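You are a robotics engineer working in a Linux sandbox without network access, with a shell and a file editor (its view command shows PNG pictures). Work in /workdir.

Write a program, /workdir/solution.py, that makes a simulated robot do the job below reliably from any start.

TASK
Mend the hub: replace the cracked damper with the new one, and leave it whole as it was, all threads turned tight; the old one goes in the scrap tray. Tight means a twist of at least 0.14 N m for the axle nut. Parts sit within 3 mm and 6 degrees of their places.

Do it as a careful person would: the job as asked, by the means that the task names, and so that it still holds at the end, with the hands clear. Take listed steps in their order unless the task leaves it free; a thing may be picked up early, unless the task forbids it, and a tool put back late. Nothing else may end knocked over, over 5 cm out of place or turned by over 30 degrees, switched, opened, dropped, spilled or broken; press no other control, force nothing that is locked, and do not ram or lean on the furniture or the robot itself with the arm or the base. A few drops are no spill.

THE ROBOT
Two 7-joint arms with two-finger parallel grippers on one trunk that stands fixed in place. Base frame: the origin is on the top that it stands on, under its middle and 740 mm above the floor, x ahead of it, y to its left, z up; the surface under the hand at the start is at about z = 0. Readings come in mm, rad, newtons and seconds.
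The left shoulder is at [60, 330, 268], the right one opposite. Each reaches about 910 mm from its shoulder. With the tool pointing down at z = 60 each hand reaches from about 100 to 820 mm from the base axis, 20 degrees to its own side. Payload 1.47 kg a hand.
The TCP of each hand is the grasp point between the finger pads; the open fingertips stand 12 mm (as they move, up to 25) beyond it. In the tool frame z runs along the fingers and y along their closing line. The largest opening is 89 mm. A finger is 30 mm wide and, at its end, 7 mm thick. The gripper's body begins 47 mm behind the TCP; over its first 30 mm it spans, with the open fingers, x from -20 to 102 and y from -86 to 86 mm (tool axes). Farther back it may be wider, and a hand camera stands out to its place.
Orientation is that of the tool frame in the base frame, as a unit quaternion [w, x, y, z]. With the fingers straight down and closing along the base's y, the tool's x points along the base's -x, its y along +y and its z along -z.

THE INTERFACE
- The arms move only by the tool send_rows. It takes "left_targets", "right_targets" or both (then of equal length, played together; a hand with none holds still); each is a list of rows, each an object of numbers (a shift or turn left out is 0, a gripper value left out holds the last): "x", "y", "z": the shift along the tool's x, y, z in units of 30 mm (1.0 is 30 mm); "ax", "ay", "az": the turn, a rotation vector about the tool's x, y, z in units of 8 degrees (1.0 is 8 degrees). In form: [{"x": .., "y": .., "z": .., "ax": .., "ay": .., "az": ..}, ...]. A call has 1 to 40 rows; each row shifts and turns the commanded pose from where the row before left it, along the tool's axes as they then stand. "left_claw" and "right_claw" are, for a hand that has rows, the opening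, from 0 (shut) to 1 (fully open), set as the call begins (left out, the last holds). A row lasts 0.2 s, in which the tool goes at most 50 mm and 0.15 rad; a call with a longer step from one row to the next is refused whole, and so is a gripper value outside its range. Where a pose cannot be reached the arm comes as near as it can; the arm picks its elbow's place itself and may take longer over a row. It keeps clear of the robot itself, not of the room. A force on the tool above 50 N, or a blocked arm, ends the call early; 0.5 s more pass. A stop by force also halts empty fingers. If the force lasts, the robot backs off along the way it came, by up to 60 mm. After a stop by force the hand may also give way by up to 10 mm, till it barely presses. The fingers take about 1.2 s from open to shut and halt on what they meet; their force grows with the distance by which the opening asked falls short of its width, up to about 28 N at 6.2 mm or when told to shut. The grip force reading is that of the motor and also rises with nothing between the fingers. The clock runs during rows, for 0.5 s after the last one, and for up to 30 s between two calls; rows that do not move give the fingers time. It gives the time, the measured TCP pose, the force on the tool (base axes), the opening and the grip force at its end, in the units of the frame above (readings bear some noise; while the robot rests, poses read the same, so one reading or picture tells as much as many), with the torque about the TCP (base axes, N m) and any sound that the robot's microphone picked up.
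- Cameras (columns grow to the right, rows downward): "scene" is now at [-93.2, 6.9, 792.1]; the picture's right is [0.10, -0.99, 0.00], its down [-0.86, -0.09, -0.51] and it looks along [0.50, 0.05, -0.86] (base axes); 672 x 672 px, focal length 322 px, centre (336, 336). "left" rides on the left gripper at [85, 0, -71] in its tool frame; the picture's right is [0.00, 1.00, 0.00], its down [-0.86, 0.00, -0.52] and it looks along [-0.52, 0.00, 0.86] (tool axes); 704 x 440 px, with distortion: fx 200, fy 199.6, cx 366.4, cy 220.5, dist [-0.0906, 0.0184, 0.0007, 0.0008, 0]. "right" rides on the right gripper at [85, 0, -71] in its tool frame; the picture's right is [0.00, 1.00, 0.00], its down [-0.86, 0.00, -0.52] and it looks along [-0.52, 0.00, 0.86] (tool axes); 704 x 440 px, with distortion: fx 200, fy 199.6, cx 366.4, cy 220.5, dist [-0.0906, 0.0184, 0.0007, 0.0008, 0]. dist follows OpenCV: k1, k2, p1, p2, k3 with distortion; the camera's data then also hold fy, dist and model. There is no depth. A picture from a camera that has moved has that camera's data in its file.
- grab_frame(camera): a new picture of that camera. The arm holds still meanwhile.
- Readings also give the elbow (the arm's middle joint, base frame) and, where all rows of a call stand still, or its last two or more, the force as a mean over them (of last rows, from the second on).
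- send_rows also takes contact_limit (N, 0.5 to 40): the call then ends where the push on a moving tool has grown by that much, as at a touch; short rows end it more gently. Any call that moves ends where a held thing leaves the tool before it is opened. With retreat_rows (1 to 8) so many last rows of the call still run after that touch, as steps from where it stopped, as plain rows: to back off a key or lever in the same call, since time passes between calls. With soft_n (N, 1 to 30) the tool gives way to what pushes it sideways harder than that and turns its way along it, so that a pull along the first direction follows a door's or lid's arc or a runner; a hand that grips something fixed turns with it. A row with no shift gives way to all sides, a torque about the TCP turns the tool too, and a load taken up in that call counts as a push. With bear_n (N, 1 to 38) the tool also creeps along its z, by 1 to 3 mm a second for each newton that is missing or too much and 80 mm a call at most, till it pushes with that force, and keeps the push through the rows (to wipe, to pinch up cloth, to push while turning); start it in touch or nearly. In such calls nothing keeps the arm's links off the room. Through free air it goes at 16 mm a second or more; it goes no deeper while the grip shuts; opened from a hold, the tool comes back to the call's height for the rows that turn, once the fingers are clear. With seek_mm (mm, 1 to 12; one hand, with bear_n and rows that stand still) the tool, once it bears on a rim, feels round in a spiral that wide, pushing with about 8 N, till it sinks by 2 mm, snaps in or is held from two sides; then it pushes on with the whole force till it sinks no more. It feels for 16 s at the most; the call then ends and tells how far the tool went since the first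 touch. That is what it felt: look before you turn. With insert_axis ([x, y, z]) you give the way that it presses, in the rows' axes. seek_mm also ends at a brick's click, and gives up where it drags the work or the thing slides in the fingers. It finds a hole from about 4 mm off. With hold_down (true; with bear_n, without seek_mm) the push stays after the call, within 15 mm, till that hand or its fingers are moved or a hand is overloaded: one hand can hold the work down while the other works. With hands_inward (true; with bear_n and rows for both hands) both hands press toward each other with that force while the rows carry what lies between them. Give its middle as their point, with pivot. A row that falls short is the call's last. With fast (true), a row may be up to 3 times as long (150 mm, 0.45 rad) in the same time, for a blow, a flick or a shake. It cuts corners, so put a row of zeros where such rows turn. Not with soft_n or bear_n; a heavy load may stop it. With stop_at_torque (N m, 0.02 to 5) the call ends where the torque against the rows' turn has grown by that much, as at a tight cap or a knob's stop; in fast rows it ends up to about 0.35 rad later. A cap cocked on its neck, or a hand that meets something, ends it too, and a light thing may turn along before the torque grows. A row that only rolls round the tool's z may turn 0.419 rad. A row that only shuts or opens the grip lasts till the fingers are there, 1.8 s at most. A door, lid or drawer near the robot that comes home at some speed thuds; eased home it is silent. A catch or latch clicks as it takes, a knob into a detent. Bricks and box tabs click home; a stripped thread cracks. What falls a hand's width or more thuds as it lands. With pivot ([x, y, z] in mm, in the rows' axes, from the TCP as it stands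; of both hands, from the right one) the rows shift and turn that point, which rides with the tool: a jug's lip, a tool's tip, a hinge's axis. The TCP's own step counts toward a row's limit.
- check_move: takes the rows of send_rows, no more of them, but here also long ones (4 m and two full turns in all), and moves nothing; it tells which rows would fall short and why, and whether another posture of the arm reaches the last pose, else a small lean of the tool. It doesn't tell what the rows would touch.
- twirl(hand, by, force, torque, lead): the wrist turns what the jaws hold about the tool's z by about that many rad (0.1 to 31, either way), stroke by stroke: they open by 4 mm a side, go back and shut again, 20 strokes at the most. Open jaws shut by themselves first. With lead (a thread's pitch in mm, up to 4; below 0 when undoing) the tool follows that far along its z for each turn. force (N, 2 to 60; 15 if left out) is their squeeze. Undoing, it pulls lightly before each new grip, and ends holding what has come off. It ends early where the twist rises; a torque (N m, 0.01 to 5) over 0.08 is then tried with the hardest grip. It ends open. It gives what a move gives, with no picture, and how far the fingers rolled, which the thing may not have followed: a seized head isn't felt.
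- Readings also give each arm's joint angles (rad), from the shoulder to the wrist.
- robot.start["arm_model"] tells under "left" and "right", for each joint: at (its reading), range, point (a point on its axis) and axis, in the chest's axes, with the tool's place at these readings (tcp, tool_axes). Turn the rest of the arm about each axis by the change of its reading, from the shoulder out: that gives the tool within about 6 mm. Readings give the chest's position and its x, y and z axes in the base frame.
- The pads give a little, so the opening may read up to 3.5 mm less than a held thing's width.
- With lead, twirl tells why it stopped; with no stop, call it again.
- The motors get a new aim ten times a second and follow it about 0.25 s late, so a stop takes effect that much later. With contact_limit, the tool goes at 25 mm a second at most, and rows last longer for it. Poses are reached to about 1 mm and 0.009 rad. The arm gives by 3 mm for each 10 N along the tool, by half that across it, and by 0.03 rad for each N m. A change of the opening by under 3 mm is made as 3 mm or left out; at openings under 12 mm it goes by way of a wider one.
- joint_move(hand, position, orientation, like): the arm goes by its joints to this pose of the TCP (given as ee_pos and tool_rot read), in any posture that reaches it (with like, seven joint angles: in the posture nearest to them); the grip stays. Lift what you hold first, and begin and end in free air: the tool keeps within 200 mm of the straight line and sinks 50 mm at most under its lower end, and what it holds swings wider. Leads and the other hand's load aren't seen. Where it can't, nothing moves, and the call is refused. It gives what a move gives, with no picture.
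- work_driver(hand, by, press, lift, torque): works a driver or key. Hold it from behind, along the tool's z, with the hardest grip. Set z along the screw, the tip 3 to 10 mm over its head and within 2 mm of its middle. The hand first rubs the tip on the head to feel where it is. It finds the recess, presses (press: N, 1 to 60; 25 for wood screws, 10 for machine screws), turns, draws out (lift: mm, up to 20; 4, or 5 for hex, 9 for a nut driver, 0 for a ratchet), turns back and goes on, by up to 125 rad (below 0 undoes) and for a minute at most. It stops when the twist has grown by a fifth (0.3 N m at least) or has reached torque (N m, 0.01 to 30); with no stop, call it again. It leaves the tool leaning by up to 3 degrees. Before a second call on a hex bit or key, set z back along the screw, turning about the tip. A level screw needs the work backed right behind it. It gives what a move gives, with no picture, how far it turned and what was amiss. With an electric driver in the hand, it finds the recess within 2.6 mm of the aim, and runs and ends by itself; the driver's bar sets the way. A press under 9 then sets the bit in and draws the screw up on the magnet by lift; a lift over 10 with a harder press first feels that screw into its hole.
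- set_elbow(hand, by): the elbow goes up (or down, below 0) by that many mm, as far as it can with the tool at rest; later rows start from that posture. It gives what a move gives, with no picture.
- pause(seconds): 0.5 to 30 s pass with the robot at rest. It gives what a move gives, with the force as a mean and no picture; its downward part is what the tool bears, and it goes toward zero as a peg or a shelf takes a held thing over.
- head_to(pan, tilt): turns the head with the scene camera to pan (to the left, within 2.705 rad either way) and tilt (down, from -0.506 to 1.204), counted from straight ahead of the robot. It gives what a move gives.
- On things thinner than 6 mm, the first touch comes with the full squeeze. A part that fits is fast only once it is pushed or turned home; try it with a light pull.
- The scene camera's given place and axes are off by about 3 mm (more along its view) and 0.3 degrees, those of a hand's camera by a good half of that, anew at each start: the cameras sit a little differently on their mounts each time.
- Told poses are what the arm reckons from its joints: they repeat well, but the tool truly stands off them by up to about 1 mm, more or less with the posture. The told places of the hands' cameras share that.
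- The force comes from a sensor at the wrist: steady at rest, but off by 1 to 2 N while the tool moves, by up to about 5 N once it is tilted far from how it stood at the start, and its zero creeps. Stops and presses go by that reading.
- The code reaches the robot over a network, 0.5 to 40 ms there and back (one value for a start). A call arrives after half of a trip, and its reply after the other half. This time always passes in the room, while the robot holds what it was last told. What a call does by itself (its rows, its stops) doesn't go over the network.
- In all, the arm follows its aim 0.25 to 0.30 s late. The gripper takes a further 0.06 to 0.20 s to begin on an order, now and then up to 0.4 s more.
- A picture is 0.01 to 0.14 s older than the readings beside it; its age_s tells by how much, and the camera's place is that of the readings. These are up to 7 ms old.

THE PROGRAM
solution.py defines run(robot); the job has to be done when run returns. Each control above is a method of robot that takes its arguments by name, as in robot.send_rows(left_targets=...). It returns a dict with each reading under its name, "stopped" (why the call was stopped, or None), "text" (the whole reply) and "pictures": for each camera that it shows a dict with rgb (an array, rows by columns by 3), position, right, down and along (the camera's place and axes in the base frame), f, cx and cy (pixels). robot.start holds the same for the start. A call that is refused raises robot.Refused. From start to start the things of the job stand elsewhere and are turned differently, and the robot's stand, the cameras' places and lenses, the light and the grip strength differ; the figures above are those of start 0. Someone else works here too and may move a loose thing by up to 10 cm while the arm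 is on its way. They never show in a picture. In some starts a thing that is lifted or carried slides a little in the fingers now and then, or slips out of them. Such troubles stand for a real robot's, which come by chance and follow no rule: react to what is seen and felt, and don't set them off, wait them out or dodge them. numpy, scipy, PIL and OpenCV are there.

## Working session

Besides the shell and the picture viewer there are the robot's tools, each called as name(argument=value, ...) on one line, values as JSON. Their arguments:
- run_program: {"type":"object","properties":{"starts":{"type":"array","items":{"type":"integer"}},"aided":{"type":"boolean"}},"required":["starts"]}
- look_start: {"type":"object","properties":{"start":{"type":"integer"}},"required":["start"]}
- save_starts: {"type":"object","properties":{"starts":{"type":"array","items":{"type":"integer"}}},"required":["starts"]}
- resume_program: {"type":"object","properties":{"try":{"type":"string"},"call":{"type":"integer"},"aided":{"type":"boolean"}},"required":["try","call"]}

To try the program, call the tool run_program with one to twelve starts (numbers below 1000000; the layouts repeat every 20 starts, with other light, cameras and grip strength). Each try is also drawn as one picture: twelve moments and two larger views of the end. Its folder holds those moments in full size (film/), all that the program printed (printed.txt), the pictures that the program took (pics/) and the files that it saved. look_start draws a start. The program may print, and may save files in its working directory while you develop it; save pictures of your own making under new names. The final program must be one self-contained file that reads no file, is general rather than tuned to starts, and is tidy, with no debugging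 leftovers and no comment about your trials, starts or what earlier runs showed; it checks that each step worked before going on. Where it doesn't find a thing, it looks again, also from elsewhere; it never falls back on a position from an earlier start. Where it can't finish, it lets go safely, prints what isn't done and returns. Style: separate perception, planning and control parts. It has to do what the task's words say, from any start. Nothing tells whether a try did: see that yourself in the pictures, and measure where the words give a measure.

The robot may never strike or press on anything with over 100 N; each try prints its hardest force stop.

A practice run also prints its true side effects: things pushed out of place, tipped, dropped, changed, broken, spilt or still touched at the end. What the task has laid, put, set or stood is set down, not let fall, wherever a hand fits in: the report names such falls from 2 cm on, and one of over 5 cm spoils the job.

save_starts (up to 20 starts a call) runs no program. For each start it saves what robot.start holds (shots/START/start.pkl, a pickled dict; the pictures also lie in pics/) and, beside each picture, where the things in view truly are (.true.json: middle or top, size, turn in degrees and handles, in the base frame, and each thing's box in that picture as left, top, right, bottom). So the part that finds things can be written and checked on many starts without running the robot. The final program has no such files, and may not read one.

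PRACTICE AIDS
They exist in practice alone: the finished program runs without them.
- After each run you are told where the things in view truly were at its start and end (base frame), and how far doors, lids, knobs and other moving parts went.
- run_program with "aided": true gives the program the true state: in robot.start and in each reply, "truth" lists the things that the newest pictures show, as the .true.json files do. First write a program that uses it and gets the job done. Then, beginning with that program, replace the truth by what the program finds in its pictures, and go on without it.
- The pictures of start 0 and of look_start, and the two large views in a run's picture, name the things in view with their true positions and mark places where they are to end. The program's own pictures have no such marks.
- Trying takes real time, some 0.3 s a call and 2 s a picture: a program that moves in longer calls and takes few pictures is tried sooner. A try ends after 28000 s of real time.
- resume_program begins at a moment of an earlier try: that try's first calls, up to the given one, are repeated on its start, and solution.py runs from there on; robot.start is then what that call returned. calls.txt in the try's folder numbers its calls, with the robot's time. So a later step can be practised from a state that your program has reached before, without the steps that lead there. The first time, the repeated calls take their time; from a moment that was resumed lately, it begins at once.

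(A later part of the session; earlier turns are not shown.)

```bash
cd /workdir; for s in 61 63 64; do echo == $s; grep -B2 "STOP stopped in row.*force on\|fell short" runs/037_start$s/log.txt | cut -c1-250 | head -40; done
```

```text
== 61
[263] held axle nut exp (395.5,-248.6,32.4 h-119.7 t0.2) -> (394.0,-245.8,32.4 h-119.9 t0.2) m 0.82 
[264]    . send_ r 1  (396.7,-250.1,50.2 h-59.9 t0.2) F [-0.2, -0.4, 0.3] Tz 0.01 w 19.1 J 0.6 -0.0 -0.4 2.7 -0.0 0.5 1.3 ez 563  
[266]    . send_ r 7 {'contact_limit': 4.0} (396.7,-249.8,38.4 h-59.7 t0.2) F [-0.4, -0.6, 1.0] Tz 0.02 w 19.1 J 0.6 0.0 -0.4 2.7 -0.0 0.4 1.3 ez 561 STOP stopped in row 7 (right hand): the force on the tool changed by as much as was asked; the  
--
[285] find washer rest near (281.8,-537.5,12.0 h-0.0 t0.0) 30 -> (281.9,-535.9,12.0 h-0.0 t0.0) m 0.77 tint [0.17 0.23] 
[286]    . send_ r 1  (282.4,-534.8,71.4 h0.1 t0.2) F [0.2, -0.7, 0.5] Tz 0.0 w 27.5 J 0.5 -0.9 -1.4 2.7 -1.1 1.1 0.1 ez 451  
[289]    . send_ r 13 {'contact_limit': 4.0} (283.0,-535.0,40.5 h0.1 t0.2) F [0.1, -0.4, 1.1] Tz 0.01 w 27.5 J 0.6 -0.9 -1.5 2.7 -1.2 1.0 0.1 ez 456 STOP stopped in row 13 (right hand): the force on the tool changed by as much as was asked; the 
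--
[308] held collar exp (393.6,-189.7,33.2 h30.0 t0.2) -> (393.3,-188.5,33.2 h30.0 t0.2) m 0.57 
[309]    . send_ r 1  (394.0,-188.0,51.5 h59.9 t0.3) F [-0.1, -0.3, -0.4] Tz 0.0 w 20.5 J 0.3 0.0 0.1 2.6 0.0 0.5 -0.6 ez 561  
[311]    . send_ r 7 {'contact_limit': 4.0} (393.8,-188.1,41.3 h59.9 t0.3) F [-0.1, -0.7, 1.2] Tz 0.01 w 20.5 J 0.3 0.0 0.1 2.6 -0.0 0.5 -0.6 ez 559 STOP stopped in row 6 (right hand): the force on the tool changed by as much as was asked; the  
--
[432] held sprocket carrier exp (287.6,-394.3,32.6 h-0.1 t0.3) -> (288.0,-393.2,32.4 h-0.1 t0.3) m 0.76 
[434]    . send_ r 1  (287.9,-393.7,86.6 h-0.2 t0.3) F [-0.1, -0.4, -6.3] Tz 0.0 w 47.3 J -0.1 -0.6 -0.3 3.0 -0.2 0.7 -0.1 ez 536  
[436]    . send_ r 7 {'contact_limit': 10.8} (287.8,-394.3,76.1 h-0.2 t0.3) F [0.2, -0.5, -6.1] Tz 0.02 w 47.3 J -0.1 -0.6 -0.3 3.0 -0.2 0.7 -0.1 ez 541 STOP stopped in row 7 (right hand): the force on the tool changed by as much as was asked; the  
--
[1172] look 89 right (434.7,-315.8,225.7 h0.0 t0.4)
[1172] suspects cracked damper 11 ['(621.1,-428.7,30.2 h-154.4 t85.4)']  50s
[1205]    . send_ r 11 {'right_claw': 1.0} (592.5,-421.2,298.6 h0.2 t0.4) F [-3.6, 0.3, 2.0] Tz 0.06 w 88.9 J -0.4 0.2 0.3 1.6 -0.1 1.3 -0.1 ez 543 STOP stopped in row 10 (right hand): the force on the tool passed its limit at 50 N (the readin 
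--
[1430] hub False (233.7,-206.0,0.0 h0.3 t0.0) m 0.74 []
[1430] confirm cracked damper near (205.1,-234.6,90.7 h-135.3 t0.0) -> (205.2,-234.5,90.7 h-135.3 t0.0) m 0.37 tint [0.12 0.17] 
[1432]    . send_ r 8 {'contact_limit': 6} (205.6,-232.6,146.2 h44.6 t14.9) F [-0.3, -0.6, 1.3] Tz -0.03 w 84.0 J 0.3 -0.8 0.4 2.9 0.2 1.3 -0.4 ez 501 STOP stopped in row 5 (right hand): the force on the tool changed by as much as was asked; the  
--
[1728] look 126 right (434.4,-315.6,225.1 h0.3 t0.2)
[1728] suspects cracked damper 10 ['(621.3,-429.7,30.3 h-154.0 t85.4)']  32s
[1760]    . send_ r 11 {'right_claw': 1.0} (599.8,-423.6,298.8 h-28.4 t0.3) F [-2.5, -0.1, 1.3] Tz -0.02 w 88.9 J -0.6 0.3 0.5 1.5 -0.1 1.4 0.4 ez 539 STOP stopped in row 11 (right hand): the force on the tool passed its limit at 50 N (the readin 
--
[2026] look 151 right (435.7,-315.3,225.1 h0.3 t0.3)
[2026] suspects cracked damper 9 ['(625.1,-365.6,30.1 h164.9 t71.5)']  25s
[2054]    . send_ r 11 {'right_claw': 1.0} (592.2,-353.5,298.1 h0.3 t0.3) F [-3.3, -0.3, 1.9] Tz 0.0 w 88.9 J -0.4 0.2 0.4 1.6 -0.1 1.3 0.0 ez 546 STOP stopped in row 10 (right hand): the force on the tool passed its limit at 50 N (the readin 
--
[2584] suspects cracked damper 9 ['(625.5,-366.1,30.2 h164.3 t71.2)']  43s
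[2616]    . send_ r 11 {'right_claw': 1.0} (607.2,-354.0,289.0 h-30.4 t4.2) F [-34.4, 10.0, -2.9] Tz -0.42 w 88.9 J -0.3 0.2 0.3 1.7 -0.1 1.2 0.5 ez 547  
[2616] PRINT Mishap: the right hand did not get to its goal: it fell short.
[2620]    . send_ r 10  (322.6,-468.5,353.1 h0.5 t4.3) F [0.5, -0.9, 0.8] Tz -0.04 w 88.9 J -0.5 -0.5 0.0 2.2 -0.0 1.6 -0.5 ez 546  
[2620] PRINT Mishap: the right hand did not get to its goal: it fell short.
== 63
[264] held axle nut exp (393.8,-248.2,31.8 h-120.3 t0.0) -> (392.4,-245.8,31.9 h-120.3 t0.0) m 0.79 
[266]    . send_ r 1  (394.9,-249.2,50.0 h-60.3 t0.0) F [0.0, 0.0, 0.1] Tz 0.01 w 19.3 J 0.7 -0.0 -0.5 2.7 -0.0 0.5 1.3 ez 563  
[267]    . send_ r 7 {'contact_limit': 4.0} (394.9,-249.6,38.3 h-60.1 t0.1) F [-0.2, -0.3, 0.8] Tz 0.01 w 19.3 J 0.7 -0.0 -0.5 2.7 -0.0 0.4 1.3 ez 561 STOP stopped in row 6 (right hand): the force on the tool changed by as much as was asked; the  
--
[286] find washer rest near (281.6,-537.3,12.0 h-0.0 t0.0) 30 -> (281.4,-535.4,12.0 h-0.4 t0.0) m 0.71 tint [0.17 0.22] 
[288]    . send_ r 1  (281.7,-535.4,70.1 h-0.5 t0.3) F [-0.4, 0.0, 0.0] Tz 0.0 w 27.5 J 0.3 -0.6 -1.2 2.8 -0.8 0.8 -0.2 ez 527  
[291]    . send_ r 13 {'contact_limit': 4.0} (282.4,-535.4,39.6 h-0.5 t0.4) F [-0.1, 0.0, 0.5] Tz 0.01 w 27.5 J 0.5 -0.4 -1.4 2.8 -0.8 0.6 -0.2 ez 540 STOP stopped in row 12 (right hand): the force on the tool changed by as much as was asked; the 
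--
[308] held collar exp (392.4,-189.9,32.6 h-0.0 t0.0) -> (391.6,-189.6,32.6 h4.0 t0.0) m 0.59 
[310]    . send_ r 1  (392.6,-188.8,52.1 h25.9 t0.3) F [-0.2, -0.1, -0.2] Tz 0.0 w 20.3 J 0.6 -0.0 -0.2 2.6 -0.0 0.5 -0.0 ez 561  
[311]    . send_ r 7 {'contact_limit': 4.0} (393.1,-188.9,41.9 h26.0 t0.2) F [-0.2, -0.3, 0.7] Tz 0.01 w 20.3 J 0.6 0.0 -0.2 2.6 0.0 0.5 -0.1 ez 559 STOP stopped in row 6 (right hand): the force on the tool changed by as much as was asked; the  
--
[330] held sprocket carrier exp (286.7,-394.2,32.8 h-0.4 t0.2) -> (286.8,-393.4,28.0 h-0.8 t0.3) m 0.75 
[331]    . send_ r 1  (286.5,-393.1,90.3 h0.3 t0.2) F [0.3, 0.2, -6.6] Tz 0.01 w 47.2 J 0.3 -0.7 -0.7 3.0 -0.6 0.9 0.1 ez 513  
[333]    . send_ r 7 {'contact_limit': 10.8} (286.2,-393.3,80.6 h0.5 t0.2) F [-0.1, 0.1, -6.2] Tz 0.0 w 47.2 J 0.3 -0.7 -0.7 3.0 -0.6 0.8 0.1 ez 520 STOP stopped in row 6 (right hand): the force on the tool changed by as much as was asked; the  
--
[764] look 55 right (433.3,-315.7,226.3 h0.0 t0.0)
[764] suspects cracked damper 11 ['(599.9,-372.9,34.9 h-102.6 t81.4)']  49s
[797]    . send_ r 9 {'right_claw': 1.0} (595.5,-362.4,308.5 h0.5 t2.6) F [-0.9, 0.2, -1.2] Tz 0.0 w 88.7 J -0.2 0.2 0.2 1.6 -0.0 1.3 -0.0 ez 549 STOP stopped in row 9 (right hand): the force on the tool passed its limit at 61 N (the reading 
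[797] PRINT Mishap: the right hand did not get to its goal: stopped in row 9 (right hand): the force on the tool passed its limit at 61 N (the readings are from after the stop); the commanded pose is now the measured one.
[799]    . send_ r 8  (309.1,-458.8,337.4 h0.1 t0.9) F [0.1, 0.2, 0.6] Tz 0.01 w 88.7 J -0.4 -0.7 -0.1 2.3 -0.0 1.5 -0.4 ez 531  
[799] PRINT Mishap: the right hand did not get to its goal: it fell short.
--
[1501] suspects cracked damper 10 ['(599.7,-372.6,34.9 h-103.4 t81.6)']  43s
[1533]    . send_ r 9 {'right_claw': 1.0} (603.8,-359.7,310.7 h-30.3 t2.2) F [-28.3, 9.0, -5.3] Tz -0.37 w 88.7 J -0.2 0.2 0.2 1.6 -0.0 1.3 0.5 ez 545  
[1533] PRINT Mishap: the right hand did not get to its goal: it fell short.
[1536]    . send_ r 8  (318.3,-467.2,344.6 h0.1 t2.1) F [0.0, 0.4, 0.1] Tz 0.0 w 88.7 J -0.4 -0.6 -0.1 2.2 -0.1 1.5 -0.4 ez 539  
[1536] PRINT Mishap: the right hand did not get to its goal: it fell short.
--
[1657] locate cracked damper lead [ 220. -215.  139.] None   17s
[1679]    . send_ r 24  (318.4,-456.7,328.4 h2.3 t0.3) F [0.1, 0.2, 0.6] Tz 0.0 w 88.7 J 0.4 -0.8 -0.6 2.3 -0.4 1.6 -0.0 ez 496  
[1679] PRINT Mishap: the right hand did not get to its goal: it fell short.
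--
[1926]    . send_ r 9 {'right_claw': 1.0} (603.4,-364.3,312.2 h31.3 t1.4) F [-18.1, -1.5, -3.4] Tz 0.71 w 88.7 J -0.1 0.2 0.1 1.5 -0.0 1.4 -0.6 ez 544  
[1926] look 135 right (603.6,-365.1,312.3 h31.3 t1.4)
[1927]    . send_ r 16 {'right_claw': 1.0} (599.4,-338.3,307.0 h18.4 t5.7) F [-0.8, 1.8, -1.1] Tz -0.02 w 88.7 J -0.1 0.1 0.1 1.7 -0.1 1.2 -0.3 ez 552 STOP stopped in row 5 (right hand): the force on the tool passed its limit at 60 N (the reading 
[1927] PRINT Mishap: the right hand did not get to its goal: stopped in row 5 (right hand): the force on the tool passed its limit at 60 N (the readings are from after the stop); the commanded pose is now the measured one.
[1930]    . send_ r 8  (306.1,-451.7,336.3 h-2.1 t1.8) F [0.6, 0.1, -0.1] Tz -0.01 w 88.7 J -0.2 -0.7 -0.1 2.3 -0.1 1.5 -0.3 ez 529  
[1930] PRINT Mishap: the right hand did not get to its goal: it fell short.
== 64
[256] held axle nut exp (396.3,-247.1,33.8 h-119.7 t0.1) -> (395.5,-247.4,33.8 h-119.7 t0.1) m 0.84 
[257]    . send_ r 1  (395.3,-247.3,52.0 h-59.7 t0.0) F [0.2, 0.0, -0.1] Tz -0.01 w 19.2 J 0.6 -0.1 -0.4 2.7 -0.0 0.5 1.3 ez 563  
[259]    . send_ r 7 {'contact_limit': 4.0} (395.1,-247.0,40.3 h-59.7 t0.1) F [0.0, -0.1, 0.3] Tz -0.01 w 19.2 J 0.6 -0.0 -0.4 2.7 -0.0 0.5 1.3 ez 561 STOP stopped in row 6 (right hand): the force on the tool changed by as much as was asked; the  
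--
[277] find washer rest near (284.0,-536.1,12.0 h0.1 t0.0) 30 -> (283.2,-534.8,12.0 h-0.2 t0.0) m 0.83 tint [0.15 0.24] 
[278]    . send_ r 1  (281.8,-534.3,70.2 h-0.5 t0.2) F [-0.2, -0.1, -0.1] Tz 0.0 w 27.6 J 0.5 -0.9 -1.4 2.7 -1.1 1.0 0.0 ez 462  
[281]    . send_ r 13 {'contact_limit': 4.0} (282.5,-534.1,39.7 h-0.5 t0.3) F [0.2, 0.0, 0.2] Tz 0.0 w 27.6 J 0.6 -0.8 -1.5 2.7 -1.2 0.9 0.1 ez 469 STOP stopped in row 12 (right hand): the force on the tool changed by as much as was asked; the 
--
[300] held collar exp (394.4,-187.3,32.9 h0.1 t0.2) -> (394.3,-187.8,32.9 h0.1 t0.2) m 0.65 
[301]    . send_ r 1  (391.7,-188.5,52.3 h30.1 t0.2) F [0.0, -0.1, -0.6] Tz 0.0 w 21.1 J 0.1 -0.0 0.3 2.6 0.0 0.5 -0.1 ez 561  
[302]    . send_ r 7 {'contact_limit': 4.0} (391.3,-188.2,41.6 h30.1 t0.2) F [0.1, -0.1, 0.4] Tz 0.0 w 21.1 J 0.1 0.0 0.3 2.6 -0.0 0.5 -0.1 ez 559 STOP stopped in row 6 (right hand): the force on the tool changed by as much as was asked; the  
--
[384] held sprocket carrier exp (289.8,-392.9,33.2 h-0.2 t0.2) -> (290.2,-393.4,33.1 h-0.2 t0.1) m 0.77 
[386]    . send_ r 1  (287.7,-393.6,88.2 h0.5 t0.1) F [0.0, 0.1, -6.9] Tz 0.0 w 47.2 J -0.1 -0.6 -0.2 3.0 -0.2 0.7 -0.2 ez 536  
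[388]    . send_ r 7 {'contact_limit': 10.8} (287.6,-393.6,76.9 h0.6 t0.2) F [-0.1, 0.2, -6.2] Tz -0.01 w 47.2 J -0.1 -0.6 -0.2 3.0 -0.2 0.7 -0.2 ez 542 STOP stopped in row 7 (right hand): the force on the tool changed by as much as was asked; the  
--
[958] look 72 right (435.4,-313.8,224.4 h0.2 t0.1)
[958] suspects cracked damper 6 ['(617.5,-424.7,34.9 h157.4 t85.1)']  46s
[990]    . send_ r 9 {'right_claw': 1.0} (592.3,-423.0,308.7 h0.0 t0.2) F [-2.6, 0.1, -1.7] Tz 0.01 w 88.8 J -0.4 0.2 0.2 1.5 -0.0 1.4 -0.1 ez 543 STOP stopped in row 9 (right hand): the force on the tool passed its limit at 50 N (the reading 
--
[1369]    . send_ r 16 {'right_claw': 1.0} (605.3,-431.5,312.1 h90.0 t0.2) F [0.0, 0.2, 0.0] Tz 0.0 w 88.8 J -0.3 0.3 0.1 1.5 -0.0 1.4 -1.7 ez 536  
[1369] look 97 right (607.0,-430.9,312.1 h90.0 t0.2)
[1372]    . send_ r 30 {'right_claw': 1.0} (600.8,-405.5,309.3 h19.0 t6.5) F [0.9, 2.6, 0.7] Tz -0.04 w 88.8 J -0.2 0.1 0.0 1.7 -0.0 1.2 -0.4 ez 551 STOP stopped in row 12 (right hand): the force on the tool passed its limit at 59 N (the readin 
[1372] PRINT Mishap: the right hand did not get to its goal: stopped in row 12 (right hand): the force on the tool passed its limit at 59 N (the readings are from after the stop); the commanded pose is now the measured one.
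[1375]    . send_ r 8  (306.3,-454.0,338.7 h-1.8 t2.3) F [0.1, 0.4, 0.0] Tz 0.0 w 88.8 J -0.3 -0.7 -0.1 2.3 -0.1 1.6 -0.4 ez 531  
[1375] PRINT Mishap: the right hand did not get to its goal: it fell short.
--
[1741]    . send_ r 11 {'right_claw': 1.0} (602.9,-424.5,294.3 h-29.7 t1.6) F [-14.3, 7.0, -1.2] Tz 0.06 w 88.8 J -0.2 0.2 0.1 1.6 -0.0 1.3 0.4 ez 542  
[1741] look 121 right (604.6,-423.9,294.3 h-29.7 t1.6)
[1744]    . send_ r 20 {'right_claw': 1.0} (602.8,-436.0,300.3 h23.6 t4.9) F [-0.2, 0.8, -0.6] Tz 0.0 w 88.8 J -0.3 0.2 0.1 1.6 0.0 1.3 -0.6 ez 544 STOP stopped in row 11 (right hand): the force on the tool passed its limit at 50 N (the readin 
--
[2459]    . send_ r 20 {'right_claw': 1.0} (604.8,-429.6,311.4 h120.0 t0.0) F [-0.3, -0.1, -0.2] Tz 0.0 w 88.8 J -0.6 0.3 0.5 1.5 -0.1 1.4 -2.2 ez 535  
[2459] look 176 right (606.5,-429.0,311.4 h120.0 t0.0)
[2463]    . send_ r 30 {'right_claw': 1.0} (598.3,-408.4,308.0 h15.0 t5.9) F [-0.8, -0.2, -1.0] Tz 0.0 w 88.8 J -0.4 0.1 0.3 1.7 -0.1 1.2 -0.3 ez 550 STOP stopped in row 16 (right hand): the force on the tool passed its limit at 62 N (the readin 
--
[2473]    . send_ l 14  (309.6,462.2,331.1 h-0.1 t0.2) F [0.4, 0.1, 1.1] Tz 0.0 w 88.8 J -0.1 -0.7 -0.3 2.3 -0.2 1.5 -0.3 ez 524  
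[2475]    . send_ r 8 {'right_claw': 1.0} (231.2,-214.3,231.9 h29.4 t0.8) F [-0.5, -0.2, 0.1] Tz 0.0 w 88.8 J -0.1 -1.1 0.5 2.7 0.4 1.5 -0.4 ez 435  
[2475] PRINT Mishap: the right hand did not get to its goal: it fell short.
```

```bash
cd /workdir; ls runs/037_start61 | grep -v "^v\|^loc\|^sus\|^state" ; ls runs/037_start61/film; sed -n '/2616\]/,$p' runs/037_start61/log.txt | cut -c1-260 | head; cat dev/t21.py | head -60
```

```text
calls.txt
film
film.png
log.txt
pics
printed.txt
solution.py
00_0s.png
01_37s.png
02_233s.png
03_294s.png
04_381s.png
05_569s.png
06_722s.png
07_1062s.png
08_1357s.png
09_1694s.png
10_2374s.png
11_2622s.png
[2616]    . send_ r 11 {'right_claw': 1.0} (607.2,-354.0,289.0 h-30.4 t4.2) F [-34.4, 10.0, -2.9] Tz -0.42 w 88.9 J -0.3 0.2 0.3 1.7 -0.1 1.2 0.5 ez 547  
[2616] PRINT Mishap: the right hand did not get to its goal: it fell short.
[2620]    . send_ r 10  (322.6,-468.5,353.1 h0.5 t4.3) F [0.5, -0.9, 0.8] Tz -0.04 w 88.9 J -0.5 -0.5 0.0 2.2 -0.0 1.6 -0.5 ez 546  
[2620] PRINT Mishap: the right hand did not get to its goal: it fell short.
[2620] PRINT Stopped: too many mishaps. Not done: put the cracked damper in the tray; fit the new damper; refit the sprocket carrier; refit the collar; refit the washer; refit and tighten the axle nut; check that the cracked damper is still in the tray; take t
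[2622]    . send_ r 2  (309.8,-458.9,330.7 h-0.3 t0.5) F [0.4, -1.1, 0.8] Tz -0.03 w 88.9 J -0.5 -0.7 0.0 2.3 0.0 1.5 -0.5 ez 529  
[2622]    . send_ l 2  (310.1,460.5,327.9 h0.1 t0.1) F [-1.6, 0.9, -1.1] Tz -0.02 w 88.9 J 0.3 -0.8 -0.5 2.3 -0.4 1.6 -0.1 ez 502  
[2622] real seconds 4320
import os
os.environ['OMP_NUM_THREADS']=os.environ['OPENBLAS_NUM_THREADS']='1'
exec(open('/workdir/dev/pv.py').read()); cv2.setNumThreads(1)
PARTS={p.name:p for p in (NUT,WASHER,COLLAR,CARRIER,NEW_DAMPER,OLD_DAMPER,TRAY,REST)}
TN={'axle nut':'axle nut','washer':'axle washer','collar':'axle collar','sprocket carrier':'sprocket carrier','new damper':'damper','cracked damper':'cracked damper'}
SH=[np.array([60,-330,268.]),np.array([60,330,268.])]
def bench(d):
    b=Bench(d['hub'],SH); b.places={PARTS[n]:q for n,q in d['places'].items()}; b.full_pockets=[POCKETS[i] for i in d['full']]; return b
def truth(vs,part,b):
    for v in vs:
        for t in v.truth:
            if t['name']==TN[part.name] and not (part is NEW_DAMPER and any(np.linalg.norm(NEW_DAMPER.middle(b.hub@q)-t['centre'])<4 for q in b.full_pockets)): return t
def job(f):
    d=pickle.load(open(f,'rb')); run=f.split('/')[-2]; part=PARTS[d['part']]; b=bench(d['bench']); t0=time.time()
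    if 'fields' in d:
        v=rv(run,d['view']); t=truth([v],part,b)
        if t is None or (part is CARRIER and t['tilt']>90 and len(CARRIER.attitudes)==1): return None
        s=suspects(v,part,b.landings(part,d['fields'][0][0]),b.things())
        e=[np.linalg.norm((part.middle(p)-t['centre'])[:2]) for p in s]; ok=bool(e) and e[0]<25
        return ok,f"{run[2:3]}_{run[9:]} v{d['view']} {part.name[:9]} true {t['centre']} t{t['tilt']} far {np.linalg.norm(d['fields'][0][0][:2,3]-t['centre'][:2]):.0f} err {[round(x) for x in e[:5]]} m {[(round(merit([v.without(b.things())],part,p,b.things()),2),round(float(contrast(v,part,p)),2)) for p in s[:3]]}",time.time()-t0,part.name
    vs=[rv(run,n) for n in d['views']]; t=truth(vs,part,b); p=locate(vs,part,d['suspect'],b.things())
    near=t is not None and np.linalg.norm((part.middle(d['suspect'])-t['centre'])[:2])<30
    if p is None: ok=not near; txt='None'
    else:
        e=np.linalg.norm(part.middle(p)-t['centre']) if t else 99; dt=abs(tilt(p)-t['tilt']) if t else 99
        if part in (WASHER,COLLAR) and t: dt=min(dt,abs(180-tilt(p)-t['tilt']))
        ok=e<3 and dt<6; txt=f"{part.middle(p).round()} t{tilt(p):.0f} e {e:.1f} m {merit(vs,part,p,b.things()):.2f}"
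    return ok,f"{run[2:3]}_{run[9:]} v{d['views'][-1]} {part.name[:9]} true {t and t['centre']} t{t and t['tilt']} near {near} -> {txt}",time.time()-t0,part.name
if __name__=='__main__':
    from multiprocessing import Pool
    import collections
    fs=sorted(glob.glob('/workdir/runs/'+sys.argv[1])); seen=collections.Counter(); keep=[]
    for f in fs:
        k=(f.split('/')[-2],pickle.load(open(f,'rb'))['part']); seen[k]+=1
        if seen[k]<=int(sys.argv[2]): keep.append(f)
    with Pool(2) as P: R=[r for r in P.map(job,keep,1) if r]
    for ok,txt,dt,n in R:
        if not ok or len(sys.argv)>3: print('ok ' if ok else 'BAD',txt)
    print(sum(r[0] for r in R),'of',len(R),{n[:7]:round(np.mean([r[2] for r in R if r[3]==n]),1) for n in {r[3] for r in R}})
```

View /workdir/runs/037_start61/film.png

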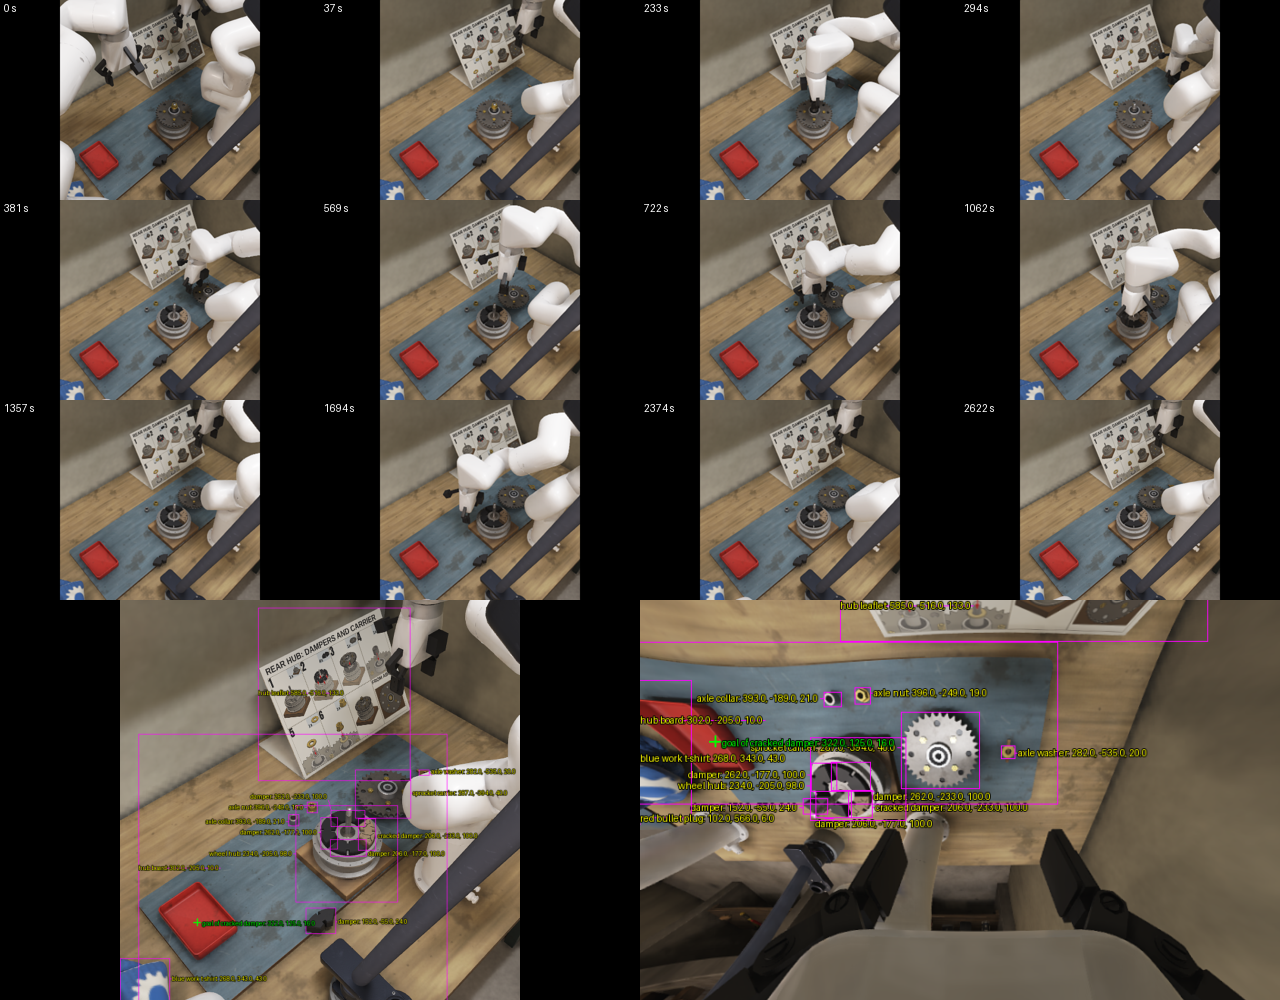

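```bash
cd /workdir; grep -v "^\[[0-9]*\]    \. \|look [0-9]" runs/037_start62/log.txt | cut -c1-220 | awk '/take off the collar/{f=1} f' | head -70; grep -B6 -A3 "collar slipped" runs/037_start62/log.txt | cut -c1-220 | head -30; cat dev/pv.py | head -50; cat dev/t27.py
```

```text
[293] ===== take off the collar
[293] saved state at call 65 step 3
[293] plan (284.2,-205.5,147.0 h0.1 t0.0) ('right', '(284.2,-205.5,176.1 h30.1 t0.0)', 22.0, 0.75)
[297] hub True (284.1,-205.3,0.0 h0.1 t0.0) m 0.64 []
[297] confirm collar near (284.1,-205.3,147.0 h0.1 t0.0) -> (284.2,-205.3,147.0 h0.1 t0.0) m 0.53 tint [0.02 0.04] 
[298] hub True (284.0,-205.2,0.0 h0.1 t0.0) m 0.64 []
[298] confirm collar near (284.0,-205.2,147.0 h0.1 t0.0) -> (284.1,-205.2,147.0 h0.1 t0.0) m 0.53 tint [0.02 0.06] 
[305] PRINT Mishap: the collar slipped out of the fingers.
[308] hub True (284.1,-205.5,0.0 h0.1 t0.0) m 0.62 []
[308] ===== take off the collar
[308] saved state at call 75 step 3
[308] saved state at call 75 step 3
[311] suspects collar 4 ['(237.3,-34.5,23.0 h58.5 t89.6)']  5s
[331] locate collar lead [233. -42.  23.] None   2s
[349] locate collar lead [ 363. -175.   46.] None   2s
[366] locate collar lead [ 508. -169.   24.] None   2s
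[371] suspects collar 8 ['(343.2,-149.6,45.4 h-177.8 t89.3)']  5s
[389] locate collar lead [ 352. -149.   45.] None   2s
[404] locate collar lead [ 436. -252.   22.] (447.5,-246.4,9.0 h-0.1 t13.6) mid [ 446.3 -248.1   17.8] up [0.14 0.19 0.97] tilt 14 m 0.62  2s
[404] plan (447.5,-246.4,9.0 h-0.1 t13.6) None
[404] plan (447.5,-246.4,9.0 h-0.1 t13.6) ('right', '(446.2,-247.4,39.8 h59.7 t1.8)', 22.0, 3.47)
[410] find collar near (447.5,-246.4,9.0 h-0.1 t13.6) 30 -> None  
[410] saved state at call 112 step 3
[414] suspects collar 13 ['(669.4,-453.9,22.7 h19.4 t87.5)']  5s
[437] locate collar lead [ 631. -187.   24.] None   2s
[443] suspects collar 13 ['(560.5,-425.1,22.8 h-16.4 t85.8)']  5s
[451] suspects collar 7 ['(375.7,-137.6,22.4 h-174.6 t58.1)']  5s
[470] locate collar lead [ 368. -138.   27.] None   2s
[490] locate collar lead [259.   2.  24.] None   2s
[513] locate collar lead [ 376. -175.   27.] None   2s
[521] suspects collar 10 ['(351.7,-284.2,45.4 h175.6 t89.5)']  5s
[536] locate collar lead [ 361. -285.   45.] None   2s
[556] locate collar lead [ 438. -254.   24.] None   3s
[576] locate collar lead [ 264. -281.   45.] None   2s
[581] suspects collar 2 ['(151.6,-331.0,22.7 h151.3 t87.5)']  5s
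[589] suspects collar 9 ['(558.9,-416.7,23.0 h168.0 t85.0)']  4s
[596] suspects collar 7 ['(28.1,-387.0,23.0 h58.6 t87.8)']  4s
[613] locate collar lead [ 359. -298.   45.] None   2s
[628] locate collar lead [ 363. -281.   46.] None   2s
[637] suspects collar 11 ['(417.6,170.2,20.9 h91.9 t61.0)']  5s
[664] locate collar lead [418. 178.  25.] None   2s
[685] locate collar lead [341. 238.  21.] None   2s
[702] locate collar lead [267. 268.  22.] None   2s
[708] suspects collar 10 ['(249.2,339.2,22.2 h21.3 t85.9)']  4s
[726] locate collar lead [241. 336.  22.] None   3s
[743] locate collar lead [414. 303.  24.] None   2s
[761] locate collar lead [325. 271.  23.] None   3s
[761] PRINT Stopped: the collar is not to be seen. Not done: take off the collar; take off the sprocket carrier; find the cracked damper; put the cracked damper in the tray; fit the new damper; refit the sprocket carrier
[768] real seconds 1365
[298] hub True (284.0,-205.2,0.0 h0.1 t0.0) m 0.64 []
[298] confirm collar near (284.0,-205.2,147.0 h0.1 t0.0) -> (284.1,-205.2,147.0 h0.1 t0.0) m 0.53 tint [0.02 0.06] 
[301]    . send_ r 8 {'contact_limit': 6} (285.1,-206.0,176.4 h30.2 t0.3) F [-0.1, -0.2, -0.2] Tz 0.0 w 39.3 J 0.6 -0.7 -0.1 2.8 -0.1 1.1 0.0 ez 521  
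[302]    . send_ r 1 {'right_claw': 0.0} (284.6,-205.7,176.4 h30.2 t0.2) F [-1.7, 1.4, 0.1] Tz 0.0 w 20.5 J 0.6 -0.7 -0.1 2.8 -0.1 1.1 0.0 ez 521  
[304]    . send_ r 7  (284.8,-206.2,226.1 h30.2 t0.1) F [0.2, -0.3, -0.2] Tz 0.0 w 0.0 J 0.6 -0.8 -0.1 2.7 -0.1 1.2 0.0 ez 513 STOP stopped in row 7 (right hand): the held thing left the tool; the commanded pose is now t
[305]    . send_ r 1 {'right_claw': 0.42696629213483145} (284.8,-206.2,225.9 h30.2 t0.1) F [0.1, -0.2, -0.2] Tz -0.01 w 38.0 J 0.6 -0.8 -0.1 2.7 -0.1 1.2 0.0 ez 513  
[305] PRINT Mishap: the collar slipped out of the fingers.
[308]    . send_ r 8 {'right_claw': 1.0} (284.5,-291.1,225.3 h90.2 t0.2) F [-0.1, -0.4, -0.4] Tz 0.0 w 88.8 J 0.7 -1.0 -0.4 2.7 -0.4 1.4 -1.0 ez 464  
[308] look 23 right (284.2,-290.4,225.2 h90.2 t0.2)
[308] hub True (284.1,-205.5,0.0 h0.1 t0.0) m 0.62 []
import pickle, json, sys, glob, time
for f in sorted(glob.glob('/workdir/src/*.py')): exec(open(f).read())
np.set_printoptions(precision=2,suppress=True,linewidth=180)
def load(f):
    r=pickle.load(open('/workdir/runs/'+f+'.pkl','rb')); return View(list(r['pictures'].values())[0])
def draw(view,items,size=50,zoom=6,dots=True):
    c=view.project(apply(items[0][1],items[0][0].corners.mean(0))).round().astype(int)
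    M=np.array([[zoom,0,(size-c[0])*zoom],[0,zoom,(size-c[1])*zoom]],float)
    im=cv2.warpAffine(view.rgb,M,(2*size*zoom,2*size*zoom),flags=cv2.INTER_CUBIC)
    im=(255*np.clip(im/ max(60,np.percentile(im,99)),0,1)**0.75).astype(np.uint8)
    for it in items if dots else ():
        for p in view.outline(*it)[1]:
            cv2.circle(im,tuple(int(v) for v in np.round(M[:,:2]@p+M[:,2])),1,(255,0,255),-1)
    return im
def grid(ims,cols,out='/workdir/pics/m.png',size=None):
    size=size or ims[0].shape[0]
    ims=[cv2.resize(i,(size,size),interpolation=cv2.INTER_AREA) for i in ims]
    ims+= [np.zeros_like(ims[0])]*(-len(ims)%cols)
    cv2.imwrite(out,np.vstack([np.hstack(ims[i:i+cols]) for i in range(0,len(ims),cols)])[:,:,::-1])
def ps(p): return f'({p[0,3]:.1f},{p[1,3]:.1f},{p[2,3]:.1f} h{heading(p):.1f} t{tilt(p):.1f})'
def rv(run,n):
    d=pickle.load(open(glob.glob(f'/workdir/runs/{run}')[0]+f'/v{n:03d}.pkl','rb'))
    v=View(d['picture'],d['bias'],d['mount'],[(hand_shape(d['width']),d['tool'])],d.get('cast',(0.07,0.06))); v.d=d; v.tool=d['tool']
    v.truth=[t for t in d['truth'] if 'centre' in t]; return v
def T(v,name,near=None):
    ts=[t for t in v.truth if t['name']==name]
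    if not ts: return None
    t=ts[0] if near is None else min(ts,key=lambda t:np.linalg.norm(np.array(t['centre'])-near[:3,3]))
    return upright(t['centre'][0],t['centre'][1],t['foot_top_z'][0],t['yaw'])
exec(open('/workdir/dev/t21.py').read().split("if __name__")[0])
run=sys.argv[1]; ims=[]
for n in map(int,sys.argv[2:]):
    d=pickle.load(open(f'/workdir/runs/{run}/loc{n:03d}.pkl','rb')); b=bench(d['bench']); part=PARTS[d['part']]
    vs=[rv(run,k) for k in d['views']]; t=truth(vs,part,b); things=b.things()
    p=locate(vs,part,d['suspect'],things)
    print(n,'lead',part.middle(d['suspect']).round(),'true',t and (t['centre'],t['tilt'],t['yaw']),'->',None if p is None else (part.middle(p).round(),ps(p),p[2,:3].round(2),[round(match(v.without(things),part.shape,p,things),2) for v in vs]))
    for v in vs: ims.append(draw(v,[(part.shape,p if p is not None else d['suspect'])],size=80,zoom=3,dots=p is not None))
grid(ims,3,size=300)
```

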